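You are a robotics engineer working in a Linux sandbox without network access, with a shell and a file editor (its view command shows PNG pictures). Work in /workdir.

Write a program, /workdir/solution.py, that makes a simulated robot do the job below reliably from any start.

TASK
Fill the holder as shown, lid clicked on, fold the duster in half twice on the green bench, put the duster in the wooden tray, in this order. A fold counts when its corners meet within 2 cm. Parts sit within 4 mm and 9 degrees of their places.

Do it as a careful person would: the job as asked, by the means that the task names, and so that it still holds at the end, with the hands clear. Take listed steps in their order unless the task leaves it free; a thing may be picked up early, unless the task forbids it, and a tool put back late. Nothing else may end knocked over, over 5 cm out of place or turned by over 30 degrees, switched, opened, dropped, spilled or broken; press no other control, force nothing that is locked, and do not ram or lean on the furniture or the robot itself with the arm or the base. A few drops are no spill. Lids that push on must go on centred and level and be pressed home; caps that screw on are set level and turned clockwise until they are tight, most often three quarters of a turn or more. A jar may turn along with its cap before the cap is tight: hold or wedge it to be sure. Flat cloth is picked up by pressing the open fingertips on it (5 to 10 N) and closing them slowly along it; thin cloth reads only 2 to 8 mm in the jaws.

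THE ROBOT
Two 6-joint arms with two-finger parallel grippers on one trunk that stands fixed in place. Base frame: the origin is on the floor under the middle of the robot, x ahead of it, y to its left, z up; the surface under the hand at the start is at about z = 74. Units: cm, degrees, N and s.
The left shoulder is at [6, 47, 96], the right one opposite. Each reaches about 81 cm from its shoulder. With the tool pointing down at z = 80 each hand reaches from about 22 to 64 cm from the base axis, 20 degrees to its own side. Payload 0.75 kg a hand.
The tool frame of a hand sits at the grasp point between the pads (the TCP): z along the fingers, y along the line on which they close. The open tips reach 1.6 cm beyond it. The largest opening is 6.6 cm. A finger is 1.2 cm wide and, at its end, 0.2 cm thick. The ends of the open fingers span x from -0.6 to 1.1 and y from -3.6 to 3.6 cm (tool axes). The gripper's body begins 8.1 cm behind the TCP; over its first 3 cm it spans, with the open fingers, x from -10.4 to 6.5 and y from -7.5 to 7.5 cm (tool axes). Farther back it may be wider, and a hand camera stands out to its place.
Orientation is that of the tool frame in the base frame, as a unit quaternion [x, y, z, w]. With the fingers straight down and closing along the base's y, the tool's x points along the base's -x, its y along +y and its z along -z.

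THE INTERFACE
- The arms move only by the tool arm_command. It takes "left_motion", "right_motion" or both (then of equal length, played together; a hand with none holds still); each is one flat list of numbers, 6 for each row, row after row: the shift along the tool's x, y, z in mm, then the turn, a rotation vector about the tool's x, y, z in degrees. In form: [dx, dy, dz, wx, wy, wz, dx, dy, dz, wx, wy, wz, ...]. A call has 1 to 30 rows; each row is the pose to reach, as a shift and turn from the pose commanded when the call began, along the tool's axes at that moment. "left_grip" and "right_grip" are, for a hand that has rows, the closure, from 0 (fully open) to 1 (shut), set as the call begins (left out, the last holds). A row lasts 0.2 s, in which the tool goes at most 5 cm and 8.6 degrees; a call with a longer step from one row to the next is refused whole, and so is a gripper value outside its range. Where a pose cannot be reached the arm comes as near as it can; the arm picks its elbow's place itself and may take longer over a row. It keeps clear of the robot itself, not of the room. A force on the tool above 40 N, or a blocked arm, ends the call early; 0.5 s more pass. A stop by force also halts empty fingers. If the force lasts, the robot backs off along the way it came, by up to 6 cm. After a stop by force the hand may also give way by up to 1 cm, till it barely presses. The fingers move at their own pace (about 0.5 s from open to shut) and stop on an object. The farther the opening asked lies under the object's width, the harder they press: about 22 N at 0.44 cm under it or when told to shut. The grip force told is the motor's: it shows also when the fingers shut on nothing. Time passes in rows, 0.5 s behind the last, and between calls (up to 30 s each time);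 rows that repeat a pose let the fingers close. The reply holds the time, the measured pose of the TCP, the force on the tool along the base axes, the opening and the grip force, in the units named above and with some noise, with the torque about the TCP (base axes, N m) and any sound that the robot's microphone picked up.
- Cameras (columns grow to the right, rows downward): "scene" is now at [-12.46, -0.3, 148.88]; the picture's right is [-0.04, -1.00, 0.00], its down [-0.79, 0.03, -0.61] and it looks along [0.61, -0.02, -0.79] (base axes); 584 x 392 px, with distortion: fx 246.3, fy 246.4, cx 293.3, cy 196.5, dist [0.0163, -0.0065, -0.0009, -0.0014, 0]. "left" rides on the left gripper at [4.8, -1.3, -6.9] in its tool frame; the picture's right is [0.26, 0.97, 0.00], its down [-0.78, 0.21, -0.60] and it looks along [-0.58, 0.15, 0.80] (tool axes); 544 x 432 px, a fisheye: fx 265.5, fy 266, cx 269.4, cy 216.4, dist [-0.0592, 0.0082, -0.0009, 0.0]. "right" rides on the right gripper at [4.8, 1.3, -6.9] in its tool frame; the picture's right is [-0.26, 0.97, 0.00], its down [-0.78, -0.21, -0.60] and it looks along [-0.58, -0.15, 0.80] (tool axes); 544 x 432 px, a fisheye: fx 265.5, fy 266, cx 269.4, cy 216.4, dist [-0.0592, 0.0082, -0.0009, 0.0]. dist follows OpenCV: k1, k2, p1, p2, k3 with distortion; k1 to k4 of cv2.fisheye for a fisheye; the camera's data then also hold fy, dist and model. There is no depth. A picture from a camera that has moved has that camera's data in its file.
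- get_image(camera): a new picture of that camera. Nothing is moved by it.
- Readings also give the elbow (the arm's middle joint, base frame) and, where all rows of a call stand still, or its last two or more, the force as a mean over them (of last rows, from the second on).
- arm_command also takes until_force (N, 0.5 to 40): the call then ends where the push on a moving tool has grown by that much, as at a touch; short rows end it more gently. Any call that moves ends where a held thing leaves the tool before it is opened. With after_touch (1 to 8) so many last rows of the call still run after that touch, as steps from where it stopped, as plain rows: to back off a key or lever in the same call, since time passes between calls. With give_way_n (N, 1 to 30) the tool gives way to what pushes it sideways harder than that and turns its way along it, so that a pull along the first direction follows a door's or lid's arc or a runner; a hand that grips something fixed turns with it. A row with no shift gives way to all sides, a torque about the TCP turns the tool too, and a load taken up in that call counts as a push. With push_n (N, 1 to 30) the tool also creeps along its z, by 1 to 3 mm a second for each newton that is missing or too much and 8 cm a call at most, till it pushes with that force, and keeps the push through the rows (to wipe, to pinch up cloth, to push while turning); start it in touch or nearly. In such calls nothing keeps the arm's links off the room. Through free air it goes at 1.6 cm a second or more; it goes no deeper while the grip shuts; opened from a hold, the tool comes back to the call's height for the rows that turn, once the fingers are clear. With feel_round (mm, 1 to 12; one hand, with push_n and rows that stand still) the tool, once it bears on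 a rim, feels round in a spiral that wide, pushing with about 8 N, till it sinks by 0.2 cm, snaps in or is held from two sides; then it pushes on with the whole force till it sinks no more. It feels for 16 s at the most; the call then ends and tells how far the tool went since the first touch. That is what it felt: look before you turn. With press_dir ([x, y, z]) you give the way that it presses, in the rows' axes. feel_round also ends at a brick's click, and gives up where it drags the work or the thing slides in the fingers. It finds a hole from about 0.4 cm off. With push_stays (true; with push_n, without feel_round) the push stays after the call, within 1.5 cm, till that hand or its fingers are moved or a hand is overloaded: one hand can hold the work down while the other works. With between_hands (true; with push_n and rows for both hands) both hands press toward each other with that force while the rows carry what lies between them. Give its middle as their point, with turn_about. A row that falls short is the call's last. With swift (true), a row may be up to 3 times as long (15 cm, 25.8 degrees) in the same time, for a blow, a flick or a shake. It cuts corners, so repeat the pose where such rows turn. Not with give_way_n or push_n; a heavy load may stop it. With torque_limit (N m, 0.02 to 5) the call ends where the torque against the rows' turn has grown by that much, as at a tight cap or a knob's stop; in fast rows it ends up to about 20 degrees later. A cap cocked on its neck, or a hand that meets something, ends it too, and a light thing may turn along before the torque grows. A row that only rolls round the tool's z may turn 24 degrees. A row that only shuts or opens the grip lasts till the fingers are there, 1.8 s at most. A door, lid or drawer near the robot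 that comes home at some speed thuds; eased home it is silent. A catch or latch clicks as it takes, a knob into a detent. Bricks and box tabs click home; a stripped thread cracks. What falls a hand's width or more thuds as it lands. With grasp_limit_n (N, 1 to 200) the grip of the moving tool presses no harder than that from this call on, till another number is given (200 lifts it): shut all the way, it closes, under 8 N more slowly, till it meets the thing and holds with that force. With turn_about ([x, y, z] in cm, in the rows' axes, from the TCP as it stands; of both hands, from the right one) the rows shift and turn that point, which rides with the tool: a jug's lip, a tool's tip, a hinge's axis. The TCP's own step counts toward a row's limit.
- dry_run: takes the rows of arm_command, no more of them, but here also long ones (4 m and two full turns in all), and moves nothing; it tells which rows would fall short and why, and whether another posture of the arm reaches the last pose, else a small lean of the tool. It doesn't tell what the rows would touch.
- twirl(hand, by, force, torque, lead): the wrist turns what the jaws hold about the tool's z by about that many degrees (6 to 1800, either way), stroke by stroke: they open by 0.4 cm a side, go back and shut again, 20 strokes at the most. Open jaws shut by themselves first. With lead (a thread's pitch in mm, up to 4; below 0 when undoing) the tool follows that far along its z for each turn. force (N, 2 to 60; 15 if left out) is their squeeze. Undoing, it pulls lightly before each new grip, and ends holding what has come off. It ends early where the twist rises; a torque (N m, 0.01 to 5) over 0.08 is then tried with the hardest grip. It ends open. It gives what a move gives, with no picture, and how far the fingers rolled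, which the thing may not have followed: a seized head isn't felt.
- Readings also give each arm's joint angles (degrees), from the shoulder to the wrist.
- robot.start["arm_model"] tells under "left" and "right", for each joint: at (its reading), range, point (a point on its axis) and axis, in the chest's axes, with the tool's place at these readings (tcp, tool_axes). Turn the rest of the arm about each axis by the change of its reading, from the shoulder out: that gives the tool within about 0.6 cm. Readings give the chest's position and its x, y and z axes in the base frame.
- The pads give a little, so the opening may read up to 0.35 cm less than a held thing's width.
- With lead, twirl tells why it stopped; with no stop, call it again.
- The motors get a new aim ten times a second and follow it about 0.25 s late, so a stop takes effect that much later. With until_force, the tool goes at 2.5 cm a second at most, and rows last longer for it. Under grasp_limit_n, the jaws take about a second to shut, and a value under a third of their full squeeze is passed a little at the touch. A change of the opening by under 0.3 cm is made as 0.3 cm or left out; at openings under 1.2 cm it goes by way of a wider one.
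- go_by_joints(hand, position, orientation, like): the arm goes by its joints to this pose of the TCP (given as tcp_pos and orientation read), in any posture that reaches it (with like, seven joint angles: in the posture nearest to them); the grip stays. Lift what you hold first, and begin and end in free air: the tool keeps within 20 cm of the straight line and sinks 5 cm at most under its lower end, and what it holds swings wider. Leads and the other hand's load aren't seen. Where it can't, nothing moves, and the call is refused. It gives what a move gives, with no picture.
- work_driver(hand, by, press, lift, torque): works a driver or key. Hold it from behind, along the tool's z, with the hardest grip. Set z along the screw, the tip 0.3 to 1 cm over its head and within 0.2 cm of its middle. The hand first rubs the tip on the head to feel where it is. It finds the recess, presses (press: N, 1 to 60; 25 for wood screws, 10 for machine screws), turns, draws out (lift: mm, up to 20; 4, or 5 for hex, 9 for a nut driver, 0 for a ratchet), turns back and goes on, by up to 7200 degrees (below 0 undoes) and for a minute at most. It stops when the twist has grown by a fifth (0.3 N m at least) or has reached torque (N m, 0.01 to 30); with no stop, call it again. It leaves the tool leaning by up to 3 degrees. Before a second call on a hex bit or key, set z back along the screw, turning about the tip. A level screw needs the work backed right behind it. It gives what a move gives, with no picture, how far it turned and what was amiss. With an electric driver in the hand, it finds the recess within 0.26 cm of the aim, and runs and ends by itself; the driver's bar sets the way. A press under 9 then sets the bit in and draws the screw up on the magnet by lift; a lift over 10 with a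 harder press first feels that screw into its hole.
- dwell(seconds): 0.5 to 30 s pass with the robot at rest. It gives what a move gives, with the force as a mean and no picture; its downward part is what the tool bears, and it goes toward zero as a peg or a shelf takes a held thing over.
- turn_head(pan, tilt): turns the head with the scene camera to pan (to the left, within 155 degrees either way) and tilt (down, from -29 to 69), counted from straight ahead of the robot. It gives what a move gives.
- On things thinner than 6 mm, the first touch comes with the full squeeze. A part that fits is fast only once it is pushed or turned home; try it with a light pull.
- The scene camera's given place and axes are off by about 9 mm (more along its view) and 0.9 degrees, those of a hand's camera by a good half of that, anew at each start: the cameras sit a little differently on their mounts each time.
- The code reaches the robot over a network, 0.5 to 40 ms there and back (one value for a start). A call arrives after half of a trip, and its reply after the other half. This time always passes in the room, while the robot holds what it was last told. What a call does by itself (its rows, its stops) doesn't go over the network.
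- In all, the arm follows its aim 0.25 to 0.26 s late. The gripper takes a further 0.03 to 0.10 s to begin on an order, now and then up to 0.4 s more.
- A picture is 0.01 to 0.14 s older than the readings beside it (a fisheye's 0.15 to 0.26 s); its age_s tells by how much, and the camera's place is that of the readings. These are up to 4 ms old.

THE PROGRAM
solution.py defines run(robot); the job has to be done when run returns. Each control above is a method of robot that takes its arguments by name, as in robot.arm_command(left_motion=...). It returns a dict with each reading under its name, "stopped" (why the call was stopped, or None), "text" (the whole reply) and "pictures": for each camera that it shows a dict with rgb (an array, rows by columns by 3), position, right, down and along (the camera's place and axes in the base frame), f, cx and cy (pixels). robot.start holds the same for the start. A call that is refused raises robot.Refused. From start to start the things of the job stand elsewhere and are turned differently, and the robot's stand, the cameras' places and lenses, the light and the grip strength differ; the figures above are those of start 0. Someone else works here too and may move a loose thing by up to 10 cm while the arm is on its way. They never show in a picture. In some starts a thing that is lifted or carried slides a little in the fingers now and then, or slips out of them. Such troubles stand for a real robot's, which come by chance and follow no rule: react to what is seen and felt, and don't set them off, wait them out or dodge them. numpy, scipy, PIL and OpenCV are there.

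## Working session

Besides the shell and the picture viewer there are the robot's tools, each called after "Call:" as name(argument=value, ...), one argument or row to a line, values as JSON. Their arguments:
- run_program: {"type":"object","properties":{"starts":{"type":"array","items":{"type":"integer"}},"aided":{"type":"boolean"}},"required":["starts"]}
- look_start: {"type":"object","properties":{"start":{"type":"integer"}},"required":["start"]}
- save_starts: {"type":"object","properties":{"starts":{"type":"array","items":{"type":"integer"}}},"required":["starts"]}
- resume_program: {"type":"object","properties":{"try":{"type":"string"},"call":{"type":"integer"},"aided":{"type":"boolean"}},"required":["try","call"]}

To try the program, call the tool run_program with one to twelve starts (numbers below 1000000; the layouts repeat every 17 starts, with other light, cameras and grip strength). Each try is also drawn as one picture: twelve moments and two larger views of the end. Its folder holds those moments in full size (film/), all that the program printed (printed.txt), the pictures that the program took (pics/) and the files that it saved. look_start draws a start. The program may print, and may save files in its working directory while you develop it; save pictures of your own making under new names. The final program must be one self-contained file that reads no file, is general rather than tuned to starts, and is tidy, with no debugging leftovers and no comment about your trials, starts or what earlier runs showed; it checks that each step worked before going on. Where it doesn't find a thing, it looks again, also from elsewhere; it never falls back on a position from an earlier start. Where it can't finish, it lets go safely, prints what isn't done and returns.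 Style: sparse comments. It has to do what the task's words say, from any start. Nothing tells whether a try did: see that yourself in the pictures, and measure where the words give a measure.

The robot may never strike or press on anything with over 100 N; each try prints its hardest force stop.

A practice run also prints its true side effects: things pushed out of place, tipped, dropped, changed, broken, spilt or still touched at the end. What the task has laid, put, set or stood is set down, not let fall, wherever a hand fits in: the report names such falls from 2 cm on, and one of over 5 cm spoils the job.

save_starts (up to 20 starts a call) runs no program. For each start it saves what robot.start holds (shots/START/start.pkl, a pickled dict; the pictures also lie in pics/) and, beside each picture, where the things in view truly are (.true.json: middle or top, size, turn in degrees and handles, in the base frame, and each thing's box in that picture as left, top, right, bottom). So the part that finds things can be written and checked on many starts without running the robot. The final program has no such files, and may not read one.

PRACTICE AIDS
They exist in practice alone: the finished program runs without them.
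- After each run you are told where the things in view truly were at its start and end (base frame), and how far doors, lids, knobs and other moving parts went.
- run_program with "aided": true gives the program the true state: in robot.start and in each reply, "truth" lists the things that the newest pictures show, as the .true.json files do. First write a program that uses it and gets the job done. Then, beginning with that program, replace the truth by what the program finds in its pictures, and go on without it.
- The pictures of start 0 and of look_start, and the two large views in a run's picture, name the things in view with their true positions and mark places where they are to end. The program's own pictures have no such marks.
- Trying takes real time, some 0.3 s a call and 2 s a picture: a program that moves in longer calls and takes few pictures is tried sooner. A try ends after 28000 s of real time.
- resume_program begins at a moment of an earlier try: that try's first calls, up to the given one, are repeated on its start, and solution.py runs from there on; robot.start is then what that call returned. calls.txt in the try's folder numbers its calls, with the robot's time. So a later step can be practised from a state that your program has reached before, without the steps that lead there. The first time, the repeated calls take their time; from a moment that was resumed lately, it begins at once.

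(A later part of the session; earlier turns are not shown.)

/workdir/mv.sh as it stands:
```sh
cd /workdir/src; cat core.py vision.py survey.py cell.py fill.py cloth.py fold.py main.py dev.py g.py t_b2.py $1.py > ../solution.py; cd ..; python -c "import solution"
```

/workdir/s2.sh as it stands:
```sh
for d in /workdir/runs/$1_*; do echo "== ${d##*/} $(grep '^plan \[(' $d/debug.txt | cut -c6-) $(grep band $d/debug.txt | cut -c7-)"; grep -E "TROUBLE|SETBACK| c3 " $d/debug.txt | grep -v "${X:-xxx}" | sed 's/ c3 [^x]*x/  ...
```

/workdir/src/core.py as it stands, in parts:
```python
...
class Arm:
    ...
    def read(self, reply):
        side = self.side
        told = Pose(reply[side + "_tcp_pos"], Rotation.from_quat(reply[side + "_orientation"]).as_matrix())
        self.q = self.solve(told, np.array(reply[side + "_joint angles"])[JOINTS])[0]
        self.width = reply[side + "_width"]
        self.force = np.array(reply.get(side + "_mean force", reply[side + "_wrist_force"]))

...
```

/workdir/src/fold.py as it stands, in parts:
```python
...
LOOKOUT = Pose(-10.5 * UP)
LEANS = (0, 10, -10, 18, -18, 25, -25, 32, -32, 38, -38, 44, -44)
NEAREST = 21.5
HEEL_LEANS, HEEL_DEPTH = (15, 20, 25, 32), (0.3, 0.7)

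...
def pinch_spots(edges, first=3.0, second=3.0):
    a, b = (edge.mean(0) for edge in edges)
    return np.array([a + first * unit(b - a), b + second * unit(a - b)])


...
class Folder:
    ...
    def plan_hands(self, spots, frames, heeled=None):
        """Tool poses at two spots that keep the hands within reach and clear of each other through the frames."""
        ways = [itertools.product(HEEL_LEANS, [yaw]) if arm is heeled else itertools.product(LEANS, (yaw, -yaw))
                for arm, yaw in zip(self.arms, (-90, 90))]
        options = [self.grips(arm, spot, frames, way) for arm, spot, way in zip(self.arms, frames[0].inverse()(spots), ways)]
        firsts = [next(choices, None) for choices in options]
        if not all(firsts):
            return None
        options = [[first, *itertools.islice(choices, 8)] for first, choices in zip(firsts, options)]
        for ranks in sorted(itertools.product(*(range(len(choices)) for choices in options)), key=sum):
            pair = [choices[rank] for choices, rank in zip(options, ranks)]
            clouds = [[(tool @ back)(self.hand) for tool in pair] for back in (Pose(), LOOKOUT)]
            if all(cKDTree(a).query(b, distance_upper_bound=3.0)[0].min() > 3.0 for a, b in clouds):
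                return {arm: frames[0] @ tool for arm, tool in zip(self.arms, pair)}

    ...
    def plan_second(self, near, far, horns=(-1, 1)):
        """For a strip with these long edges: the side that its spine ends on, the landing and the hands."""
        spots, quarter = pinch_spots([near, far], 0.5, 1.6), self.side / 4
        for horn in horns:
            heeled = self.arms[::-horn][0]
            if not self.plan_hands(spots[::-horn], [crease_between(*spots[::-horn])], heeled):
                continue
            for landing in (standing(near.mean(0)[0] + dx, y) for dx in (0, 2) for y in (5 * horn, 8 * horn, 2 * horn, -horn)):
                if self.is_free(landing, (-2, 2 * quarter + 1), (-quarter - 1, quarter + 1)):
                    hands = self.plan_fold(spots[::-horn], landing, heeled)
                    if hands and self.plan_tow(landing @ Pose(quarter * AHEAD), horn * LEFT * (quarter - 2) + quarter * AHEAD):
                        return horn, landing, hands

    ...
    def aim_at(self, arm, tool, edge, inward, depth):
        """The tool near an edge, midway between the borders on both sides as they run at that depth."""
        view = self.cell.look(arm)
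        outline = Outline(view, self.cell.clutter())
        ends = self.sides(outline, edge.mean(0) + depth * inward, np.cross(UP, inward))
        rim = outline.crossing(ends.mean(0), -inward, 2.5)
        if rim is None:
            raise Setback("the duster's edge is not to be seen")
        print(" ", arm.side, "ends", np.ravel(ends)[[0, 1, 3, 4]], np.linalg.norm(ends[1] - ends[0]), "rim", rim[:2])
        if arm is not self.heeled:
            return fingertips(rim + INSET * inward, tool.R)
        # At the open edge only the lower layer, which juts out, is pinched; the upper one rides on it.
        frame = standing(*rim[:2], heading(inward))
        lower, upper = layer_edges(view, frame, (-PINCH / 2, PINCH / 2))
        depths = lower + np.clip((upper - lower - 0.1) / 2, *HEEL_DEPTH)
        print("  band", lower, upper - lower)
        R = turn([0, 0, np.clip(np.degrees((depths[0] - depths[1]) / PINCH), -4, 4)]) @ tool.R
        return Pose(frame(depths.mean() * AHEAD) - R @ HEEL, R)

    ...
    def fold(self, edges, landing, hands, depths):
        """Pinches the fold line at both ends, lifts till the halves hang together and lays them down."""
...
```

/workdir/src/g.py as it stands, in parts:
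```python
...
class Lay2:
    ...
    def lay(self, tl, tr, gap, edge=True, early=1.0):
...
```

```bash
cd /workdir; sh s2.sh 066; grep -h "reach" runs/066*/debug.txt | cut -c1-200
```

```text
== 066_start14 [(0, 28), (0, 0)] 24.0  [0.24 0.04] [1.36 1.65]
89 pinched x 0.2 0.5 0.3 y 1.3 -29.9 -30.3 all 31.6 w 0.23 0.84
97 hanging x 0.1 -2.0 -2.1 y -0.3 -2.8 -0.2 all 3.4 w 0.23 0.21
101 closer 0/0 x 0 -0.9 -1.2 y 0.3 -2.6 -0.2 all 3.0
103 edge 30/15 x 0 -0.5 -0.2 y 0.8 -1.4 0.9 all 2.3
109 released x 0 -0.7 -0.2 y 0.8 -1.4 0.9 all 2.4
== 066_start3 [(-4, 28), (-4, 0)] 21.75  [ 0.35 -0.04] [1.15 1.45]
86 pinched x 0.2 -1.1 -1.2 y 1.0 -30 -30.4 all 31.4 w 0.18 0.16
94 hanging x 1.8 -2.9 0 y -0.6 -2.1 -0.5 z -0.5 -0.1 0.2 all 4.9 w 0.16 0.16
98 closer 0/0 x 0.8 -3.7 -0.1 y -0.8 -2.7 -0.9 z -0.7 -0.4 0.1 all 4.9
101 ramp 30/15 x 0.1 -1.3 -0.1 y 0.3 -1.7 0 all 2.5
107 released x 0.2 -1.2 0 y 0.3 -1.7 0 all 2.5
== 066_start4 [(-2, 28), (-2, 0)] 24.25  [0.33 0.02] [1.57 1.78]
TROUBLE the left hand can't get to the duster
== 066_start7 [(6, 28), (6, 10)] 24.0  [0.07 0.3 ] [1.11 1.42]
92 pinched x 0.5 1.1 1.5 y -0.4 -27.9 -30.3 all 30.3 w 0 0.17
100 hanging x -4.3 -12.2 -7.9 y 8.1 6.6 0 z 1.1 -0.1 -4.2 all 13.9 w 0 0.17
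104 closer 0/0 x -4.6 -12.2 -8.6 y 8.0 7.6 0 z 0.8 -0.2 -4.4 all 14.4
106 edge 27/15 x 0.7 -5.6 -11.7 y 4.0 10.9 1.6 all 12.6
112 released x 0 -5.7 -11.8 y 4.1 10.9 1.6 all 12.3
== 066_start8 [(0, 28), (0, 0)] 24.25  [0.19 0.13] [1.22 1.46]
89 pinched x -0.4 -0.7 -0.6 y 0.8 -29.8 -30.1 all 30.9 w 0.43 0.2
97 hanging x 0.4 -2.4 -1.8 y 0.5 -2.2 -1.2 all 3.9 w 0.2 0.2
101 closer 0/0 x -0.2 -2.2 -1.9 y 0.8 -1.4 -0.7 all 3.0
103 edge 30/15 x 0.5 -0.3 0 y 2.0 -0.2 0.7 all 2.3
109 released x 0.5 -0.3 0 y 2.1 -0.2 0.8 all 2.5
== 066_start9 [(-4, 28), (-4, 0)] 24.0  [0.33 0.05] [1.12 1.4 ]
TROUBLE the left hand can't get to the duster
   #75 {'left hand out of reach, approached as far as the arm can': "row 6 (row 6: the arm would meet the robot's body; short by 1.4 cm and 1.0 degrees)"} 
   #76 {'left hand out of reach, approached as far as the arm can': "row 1 (row 1: the arm would meet the robot's body; short by 3.2 cm and 1.0 degrees)"} 
   #77 {'left hand out of reach, approached as far as the arm can': "row 1 (row 1: the arm would meet the robot's body; short by 3.1 cm and 1.0 degrees)"} 
   #78 {'left hand out of reach, approached as far as the arm can': "row 1 (row 1: the arm would meet the robot's body; short by 3.2 cm and 1.0 degrees)"} 
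   #79 {'left hand out of reach, approached as far as the arm can': "row 1 (row 1: the arm would meet the robot's body; short by 3.2 cm and 1.0 degrees)"} 
   #80 {'left hand out of reach, approached as far as the arm can': "row 1 (row 1: the arm would meet the robot's body; short by 3.2 cm and 1.0 degrees)"} 
   #72 {'left hand out of reach, approached as far as the arm can': "row 5 (row 5: the arm would meet the robot's body; short by 0.4 cm and 0.0 degrees)"} 
   #73 {'left hand out of reach, approached as far as the arm can': "row 1 (row 1: the arm would meet the robot's body; short by 3.3 cm and 1.0 degrees)"} 
   #74 {'left hand out of reach, approached as far as the arm can': "row 1 (row 1: the arm would meet the robot's body; short by 3.2 cm and 1.0 degrees)"} 
   #75 {'left hand out of reach, approached as far as the arm can': "row 1 (row 1: the arm would meet the robot's body; short by 3.2 cm and 1.0 degrees)"} 
   #76 {'left hand out of reach, approached as far as the arm can': "row 1 (row 1: the arm would meet the robot's body; short by 3.2 cm and 1.0 degrees)"} 
   #77 {'left hand out of reach, approached as far as the arm can': "row 1 (row 1: the arm would meet the robot's body; short by 3.3 cm and 1.0 degrees)"} 
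```

```bash
cd /workdir && python - <<'E'
s=open('src/fold.py').read()
s=s.replace("depths = lower + np.clip((upper - lower - 0.1) / 2, *HEEL_DEPTH)","depths = np.maximum(upper - HEEL_DEPTH, lower + 0.3)")
s=s.replace("HEEL_LEANS, HEEL_DEPTH = (15, 20, 25, 32), (0.3, 0.7)","HEEL_LEANS, HEEL_DEPTH = (15, 20, 25), 0.35")
s=s.replace("pinch_spots([near, far], 0.5, 1.6)","pinch_spots([near, far], 1.2, 2.4)")
s=s.replace("distance_upper_bound=3.0)[0].min() > 3.0","distance_upper_bound=3.0)[0].min() > 1.9")
s=s.replace("LEANS = (0, 10, -10, 18,","LEANS = (0, -6, 10, -10, 18,")
s=s.replace("\nLEANS = (0, -6","\nSLANTS = (0, -6").replace("itertools.product(LEANS,","itertools.product(SLANTS,")
open('src/fold.py','w').write(s)
E
grep -n "LEANS\|SLANTS" src/fold.py src/fill.py | cut -c1-140
cat > src/v3.py <<'E'


V_INSET, V_GAP = 2.4, 0.2
def trial(y):
    y.lay(25, 15, V_GAP)
E
sh mv.sh v3; timeout 500 python t30.py 2 4 7 3
```

```text
src/fold.py:6:SLANTS = (0, -6, 10, -10, 18, -18, 25, -25, 32, -32, 38, -38, 44, -44)
src/fold.py:8:HEEL_LEANS, HEEL_DEPTH = (15, 20, 25), 0.35
src/fold.py:68:        ways = [itertools.product(HEEL_LEANS, [yaw]) if arm is heeled else itertools.product(SLANTS, (yaw, -yaw))
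src/fold.py:139:            for tool in self.grips(self.right, spot, frames, itertools.product(SLANTS, (90, -90)), tray):
src/fill.py:11:LEANS = [0] + [sign * angle for angle in (12, 22, 30, 38, 45, 52, 60, 70, 90) for sign in (1, -1)]
src/fill.py:70:        for lean in LEANS:
2 [60. 26.] shift [-3.  0.] land [32.5 -8.5] [(-89, 18), (91, 0)] | horn -1 [33. -5.] [(0, 25), (0, 0)] tow [(90, 0)] -80 7s
4 [55. 31.] shift [0. 0.] land [29.5 -5.5] [(-92, 0), (88, 0)] | horn -1 [30. -5.] [(0, 20), (0, 0)] tow [(90, 0)] -4 3s
7 [55. 21.] shift [0. 0.] land [29.5 -5.5] [(84, -6), (84, 0)] | horn -1 [30. -5.] [(0, 20), (0, 0)] tow [(90, 0)] -83 3s
3 [50. 36.] shift [0. 0.] land [28. -4.] [(-84, 0), (96, 0)] | horn -1 [28.5 -5. ] [(0, 20), (0, 0)] tow [(90, 0)] -75 3s
```

Call:
run_program(
  starts=[3,4,7,8,9,14],
  aided=true,
)

```text
start 3: the program ran to its end; ended at 216 s after 102 calls; force stops 0; side effects: none; picture: runs/067_start3/film.png
truly, at the start (base frame, cm): polish tin middle [36.4, 29.0, 76.1], turned -5.0 degrees; lemon oil bottle middle [26.7, 48.6, 78.7], turned 24.0 degrees; round wax brush middle [24.7, 40.5, 79.6], turned -137.0 degrees; pale filler stick middle [30.2, 33.5, 77.1], turned -83.0 degrees; dark filler stick middle [39.6, 57.8, 77.1], turned -53.0 degrees; red lid middle [27.3, 26.4, 74.6], turned 106.0 degrees; duster middle [39.9, 1.3, 74.0], its own corners [[20.8, 17.4, 74.1], [24.1, -16.8, 74.1], [58.1, -14.1, 74.1], [54.8, 20.0, 74.1]], 100% lying open; green bench top [60.0, 2.0, 74.0], turned -90.0 degrees; wooden tray middle [47.4, -35.8, 75.5], turned -75.0 degrees
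truly, at the end (base frame, cm): polish tin middle [36.4, 29.0, 76.1], turned -5.0 degrees; lemon oil bottle middle [26.7, 48.6, 78.7], turned 24.0 degrees; round wax brush middle [24.7, 40.5, 79.6], turned -137.0 degrees; pale filler stick middle [30.2, 33.5, 77.1], turned -83.0 degrees; dark filler stick middle [39.6, 57.8, 77.1], turned -53.0 degrees; red lid middle [27.3, 26.4, 74.6], turned 106.0 degrees; duster middle [34.2, -5.4, 74.7], its own corners [[27.5, 3.6, 74.1], [26.2, 2.4, 74.3], [24.9, 2.1, 74.1], [26.2, 2.6, 74.1]], 28% lying open; green bench top [60.0, 2.0, 74.0], turned -90.0 degrees; wooden tray top [47.4, -35.8, 74.5], turned -75.0 degrees; wooden tray middle [47.4, -35.8, 75.5], turned -75.0 degrees

start 4: the program ran to its end; ended at 220 s after 100 calls; force stops 0; side effects: none; picture: runs/067_start4/film.png
truly, at the start (base frame, cm): polish tin middle [45.1, 20.2, 76.1], turned 174.0 degrees; lemon oil bottle middle [28.2, 36.7, 78.7], turned 114.0 degrees; round wax brush middle [55.0, 48.4, 79.6], turned 48.0 degrees; pale filler stick middle [42.3, 38.7, 77.1], turned -110.0 degrees; dark filler stick middle [47.3, 27.7, 77.1], turned 65.0 degrees; red lid middle [36.2, 23.6, 74.6], turned 104.0 degrees; duster middle [43.7, -6.0, 74.0], its own corners [[26.7, 12.4, 74.1], [25.7, -22.0, 74.1], [59.9, -23.5, 74.1], [60.7, 10.7, 74.1]], 100% lying open; green bench top [65.0, -3.0, 74.0], turned -90.0 degrees; wooden tray top [55.1, -39.1, 74.5], turned -94.0 degrees
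truly, at the end (base frame, cm): polish tin middle [45.1, 20.2, 76.1], turned 174.0 degrees; lemon oil bottle middle [28.2, 36.7, 78.7], turned 114.0 degrees; round wax brush middle [55.0, 48.4, 79.6], turned 48.0 degrees; pale filler stick middle [42.3, 38.7, 77.1], turned -110.0 degrees; dark filler stick middle [47.3, 27.7, 77.1], turned 65.0 degrees; red lid middle [36.2, 23.6, 74.6], turned 104.0 degrees; duster middle [36.6, -5.6, 74.6], its own corners [[28.9, 3.2, 74.1], [29.2, 1.7, 74.4], [27.5, 1.5, 74.2], [28.2, 2.6, 74.2]], 28% lying open; green bench top [65.0, -3.0, 74.0], turned -90.0 degrees; wooden tray top [55.1, -39.1, 74.5], turned -94.0 degrees; wooden tray middle [55.1, -39.1, 75.5], turned -94.0 degrees

start 7: the program ran to its end; ended at 178 s after 74 calls; force stops 0; side effects: none; picture: runs/067_start7/film.png
truly, at the start (base frame, cm): polish tin middle [41.7, 12.3, 76.1], turned 31.0 degrees; lemon oil bottle middle [36.5, 31.3, 78.7], turned -80.0 degrees; round wax brush middle [49.4, 38.6, 79.6], turned 31.0 degrees; pale filler stick middle [48.8, 17.7, 77.1], turned -63.0 degrees; dark filler stick middle [40.7, 42.2, 77.1], turned 78.0 degrees; red lid middle [29.4, 21.4, 74.6], turned -35.0 degrees; duster middle [45.6, -12.7, 74.0], its own corners [[30.1, 7.0, 74.1], [26.4, -27.2, 74.1], [60.3, -31.5, 74.1], [64.0, 2.6, 74.1]], 100% lying open; green bench top [65.0, -13.0, 74.0], turned -90.0 degrees; wooden tray top [41.0, -50.3, 74.5], turned -83.0 degrees; leaflet middle [76.7, 17.8, 87.3], turned -96.0 degrees
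truly, at the end (base frame, cm): polish tin middle [41.7, 12.3, 76.1], turned 31.0 degrees; lemon oil bottle middle [36.5, 31.3, 78.7], turned -80.0 degrees; round wax brush middle [49.4, 38.6, 79.6], turned 31.0 degrees; pale filler stick middle [48.8, 17.7, 77.1], turned -63.0 degrees; red lid middle [29.4, 21.4, 74.6], turned -35.0 degrees; duster middle [37.0, -4.6, 74.3], its own corners [[28.5, 13.1, 74.2], [29.5, -21.4, 74.2], [29.7, -21.8, 74.1], [29.2, 12.4, 74.1]], 51% lying open; green bench top [65.0, -13.0, 74.0], turned -90.0 degrees; wooden tray top [41.0, -50.3, 74.5], turned -83.0 degrees; leaflet middle [76.7, 17.8, 87.3], turned -96.0 degrees
TROUBLE the duster's sides are not to be seen

start 8: the program ran to its end; ended at 226 s after 106 calls; force stops 0; side effects: none; picture: runs/067_start8/film.png
truly, at the start (base frame, cm): polish tin middle [40.7, 20.7, 76.1], turned -104.0 degrees; lemon oil bottle middle [41.3, 39.5, 78.7], turned -97.0 degrees; round wax brush middle [49.6, 29.5, 79.6], turned 103.0 degrees; pale filler stick middle [37.8, 32.3, 77.1], turned 117.0 degrees; dark filler stick middle [56.9, 46.0, 77.1], turned -82.0 degrees; red lid middle [29.5, 40.2, 74.6], turned 76.0 degrees; duster middle [47.6, -4.9, 74.0], its own corners [[30.5, 13.4, 74.1], [29.7, -20.9, 74.1], [63.8, -22.4, 74.1], [64.6, 11.8, 74.1]], 100% lying open; green bench top [65.0, -3.0, 74.0], turned -90.0 degrees; wooden tray top [55.9, -43.3, 74.5], turned -63.0 degrees
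truly, at the end (base frame, cm): polish tin middle [40.7, 20.7, 76.1], turned -104.0 degrees; lemon oil bottle middle [41.3, 39.5, 78.7], turned -97.0 degrees; round wax brush middle [49.6, 29.5, 79.6], turned 103.0 degrees; pale filler stick middle [37.8, 32.3, 77.1], turned 117.0 degrees; dark filler stick middle [56.9, 46.0, 77.1], turned -82.0 degrees; red lid middle [29.5, 40.2, 74.6], turned 76.0 degrees; duster middle [36.1, -5.9, 74.7], its own corners [[28.3, 2.5, 74.1], [28.1, 2.0, 74.4], [28.0, 2.1, 74.3], [28.1, 1.8, 74.2]], 25% lying open; green bench top [65.0, -3.0, 74.0], turned -90.0 degrees; wooden tray top [55.9, -43.3, 74.5], turned -63.0 degrees; wooden tray middle [55.9, -43.3, 75.5], turned -63.0 degrees

start 9: the program ran to its end; ended at 219 s after 102 calls; force stops 0; side effects: none; picture: runs/067_start9/film.png
truly, at the start (base frame, cm): polish tin middle [40.1, 29.4, 76.1], turned 36.0 degrees; lemon oil bottle middle [41.5, 17.8, 78.7], turned 180.0 degrees; round wax brush middle [41.0, 39.8, 79.6], turned -85.0 degrees; pale filler stick middle [32.5, 30.5, 77.1], turned -55.0 degrees; dark filler stick middle [47.7, 43.1, 77.1], turned 42.0 degrees; red lid middle [41.7, 47.8, 74.6], turned 80.0 degrees; duster middle [44.3, -3.4, 74.0], its own corners [[25.5, 13.2, 74.1], [28.0, -21.1, 74.1], [62.2, -19.3, 74.1], [59.7, 15.0, 74.1]], 100% lying open; green bench top [65.0, -3.0, 74.0], turned -90.0 degrees; wooden tray top [55.9, -44.2, 74.5], turned -75.0 degrees
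truly, at the end (base frame, cm): polish tin middle [40.1, 29.4, 76.1], turned 36.0 degrees; lemon oil bottle middle [41.5, 17.8, 78.7], turned 180.0 degrees; round wax brush middle [41.0, 39.8, 79.6], turned -85.0 degrees; pale filler stick middle [32.5, 30.5, 77.1], turned -55.0 degrees; dark filler stick middle [47.7, 43.1, 77.1], turned 42.0 degrees; red lid middle [41.7, 47.8, 74.6], turned 80.0 degrees; duster middle [36.6, -5.3, 74.8], its own corners [[28.9, 2.9, 74.1], [28.8, 2.9, 74.4], [28.0, 2.8, 74.3], [28.4, 1.9, 74.2]], 26% lying open; green bench top [65.0, -3.0, 74.0], turned -90.0 degrees; wooden tray top [55.9, -44.2, 74.5], turned -75.0 degrees; wooden tray middle [55.9, -44.2, 75.5], turned -75.0 degrees

start 14: the program ran to its end; ended at 227 s after 106 calls; force stops 0; side effects: none; picture: runs/067_start14/film.png
truly, at the start (base frame, cm): polish tin middle [42.9, 17.9, 76.1], turned -173.0 degrees; lemon oil bottle middle [39.8, 43.7, 78.7], turned 147.0 degrees; round wax brush middle [44.9, 34.7, 79.6], turned -68.0 degrees; pale filler stick middle [45.1, 24.0, 77.1], turned -115.0 degrees; dark filler stick middle [28.2, 32.2, 77.1], turned -125.0 degrees; red lid middle [37.4, 34.0, 74.6], turned -174.0 degrees; duster middle [47.0, -3.1, 74.0], its own corners [[29.7, 14.9, 74.1], [29.4, -19.5, 74.1], [63.5, -20.3, 74.1], [63.8, 14.0, 74.1]], 100% lying open; green bench top [65.0, -3.0, 74.0], turned -90.0 degrees; wooden tray top [44.2, -36.3, 74.5], turned -78.0 degrees
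truly, at the end (base frame, cm): polish tin middle [42.9, 17.9, 76.1], turned -173.0 degrees; lemon oil bottle middle [39.8, 43.7, 78.7], turned 147.0 degrees; round wax brush middle [44.9, 34.7, 79.6], turned -68.0 degrees; pale filler stick middle [45.1, 24.0, 77.1], turned -115.0 degrees; dark filler stick middle [28.2, 32.2, 77.1], turned -125.0 degrees; red lid middle [37.4, 34.0, 74.6], turned -174.0 degrees; duster middle [34.8, -4.7, 74.9], its own corners [[26.6, 2.9, 74.1], [26.1, 1.9, 74.4], [26.1, 3.0, 74.3], [26.3, 2.1, 74.2]], 27% lying open; green bench top [65.0, -3.0, 74.0], turned -90.0 degrees; wooden tray top [44.2, -36.3, 74.5], turned -78.0 degrees; wooden tray middle [44.2, -36.3, 75.5], turned -78.0 degrees
```

```bash
cd /workdir; sh s2.sh 067; grep -h "reach" runs/067*/debug.txt | cut -c1-200 | head -5
```

```text
== 067_start14 [(-4, 15), (-4, 0)] 24.25  [0.38 0.01] [1.11 1.4 ]
89 pinched x -0.2 -1.0 -1.0 y 0.6 -29.6 -30.2 all 30.8 w 0.27 0.78
97 hanging x 0.6 -2.8 -2.4 y 0.4 -1.4 -0.5 all 3.8 w 0.25 0.17
99 edge 25/15 x 0.3 -0.2 -0.1 y 0.8 -0.2 0.9 all 1.2
105 released x 0.3 -0.2 -0.2 y 0.8 -0.2 0.9 all 1.2
== 067_start3 [(-5, 15), (-5, 0)] 21.75  [0.37 0.01] [0.68 1.04]
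84 pinched x -0.5 -2.0 -1.7 y 0.6 -29.8 -30.2 all 30.8 w 0.22 0.16
92 hanging x -0.1 -3.9 -2.3 y 0.6 -1.1 -1.4 z 0.6 1.4 0 all 4.3 w 0.22 0.16
95 ramp 25/15 x 1.4 0.1 -1.2 y 1.0 -0.2 -0.5 all 3.0
101 released x 1.3 0 -1.3 y 1.0 -0.2 -0.5 all 3.0
== 067_start4 [(-5, 15), (-5, 0)] 24.25  [0.43 0.05] [1.16 1.46]
83 pinched x -0.7 -1.5 -1.4 y 0.4 -30 -30.7 all 31.1 w 0.3 0.73
91 hanging x 1.3 -2.3 -1.5 y 0.2 -1.3 -1.2 z 0.3 1.2 -0.3 all 4.0 w 0.27 0.19
93 edge 22/15 x 0.7 1.1 -0.6 y 0.6 -0.9 -1.1 all 2.1
99 released x 0.7 1.0 -0.7 y 0.6 -0.9 -1.1 all 2.2
== 067_start7 [(1, 15), (1, 0)] 24.25  [0.26 0.16] [1.1  1.38]
TROUBLE the duster's sides are not to be seen
== 067_start8 [(-1, 20), (-1, 0)] 24.25  [0.26 0.07] [1.04 1.33]
89 pinched x -0.3 -0.8 -0.7 y 0.7 -29.9 -30.2 all 30.9 w 0.26 0.2
97 hanging x 0.6 -1.3 -1.0 y 0.5 -1.2 -1.0 all 2.6 w 0.26 0.2
99 edge 25/15 x 0.2 0.2 0 y 0.7 0.1 0.3 all 0.7
105 released x 0.2 0 -0.1 y 0.7 0.2 0.3 all 0.7
== 067_start9 [(1, 15), (1, 0)] 24.0  [0.24 0.09] [0.97 1.3 ]
85 pinched x -0.3 0.7 1.0 y 0.6 -29.8 -30.5 all 31.1 w 0.31 0.75
93 hanging x 0.7 -2.1 -2.2 y 0.5 -0.8 -1.0 z 0.2 0.6 -0.3 all 3.3 w 0.31 0.18
95 edge 20/15 x 0.5 0.6 -0.4 y 1.0 0.9 0.8 all 1.1
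101 released x 0.5 0.4 -0.4 y 1.0 1.0 0.9 all 1.1
```

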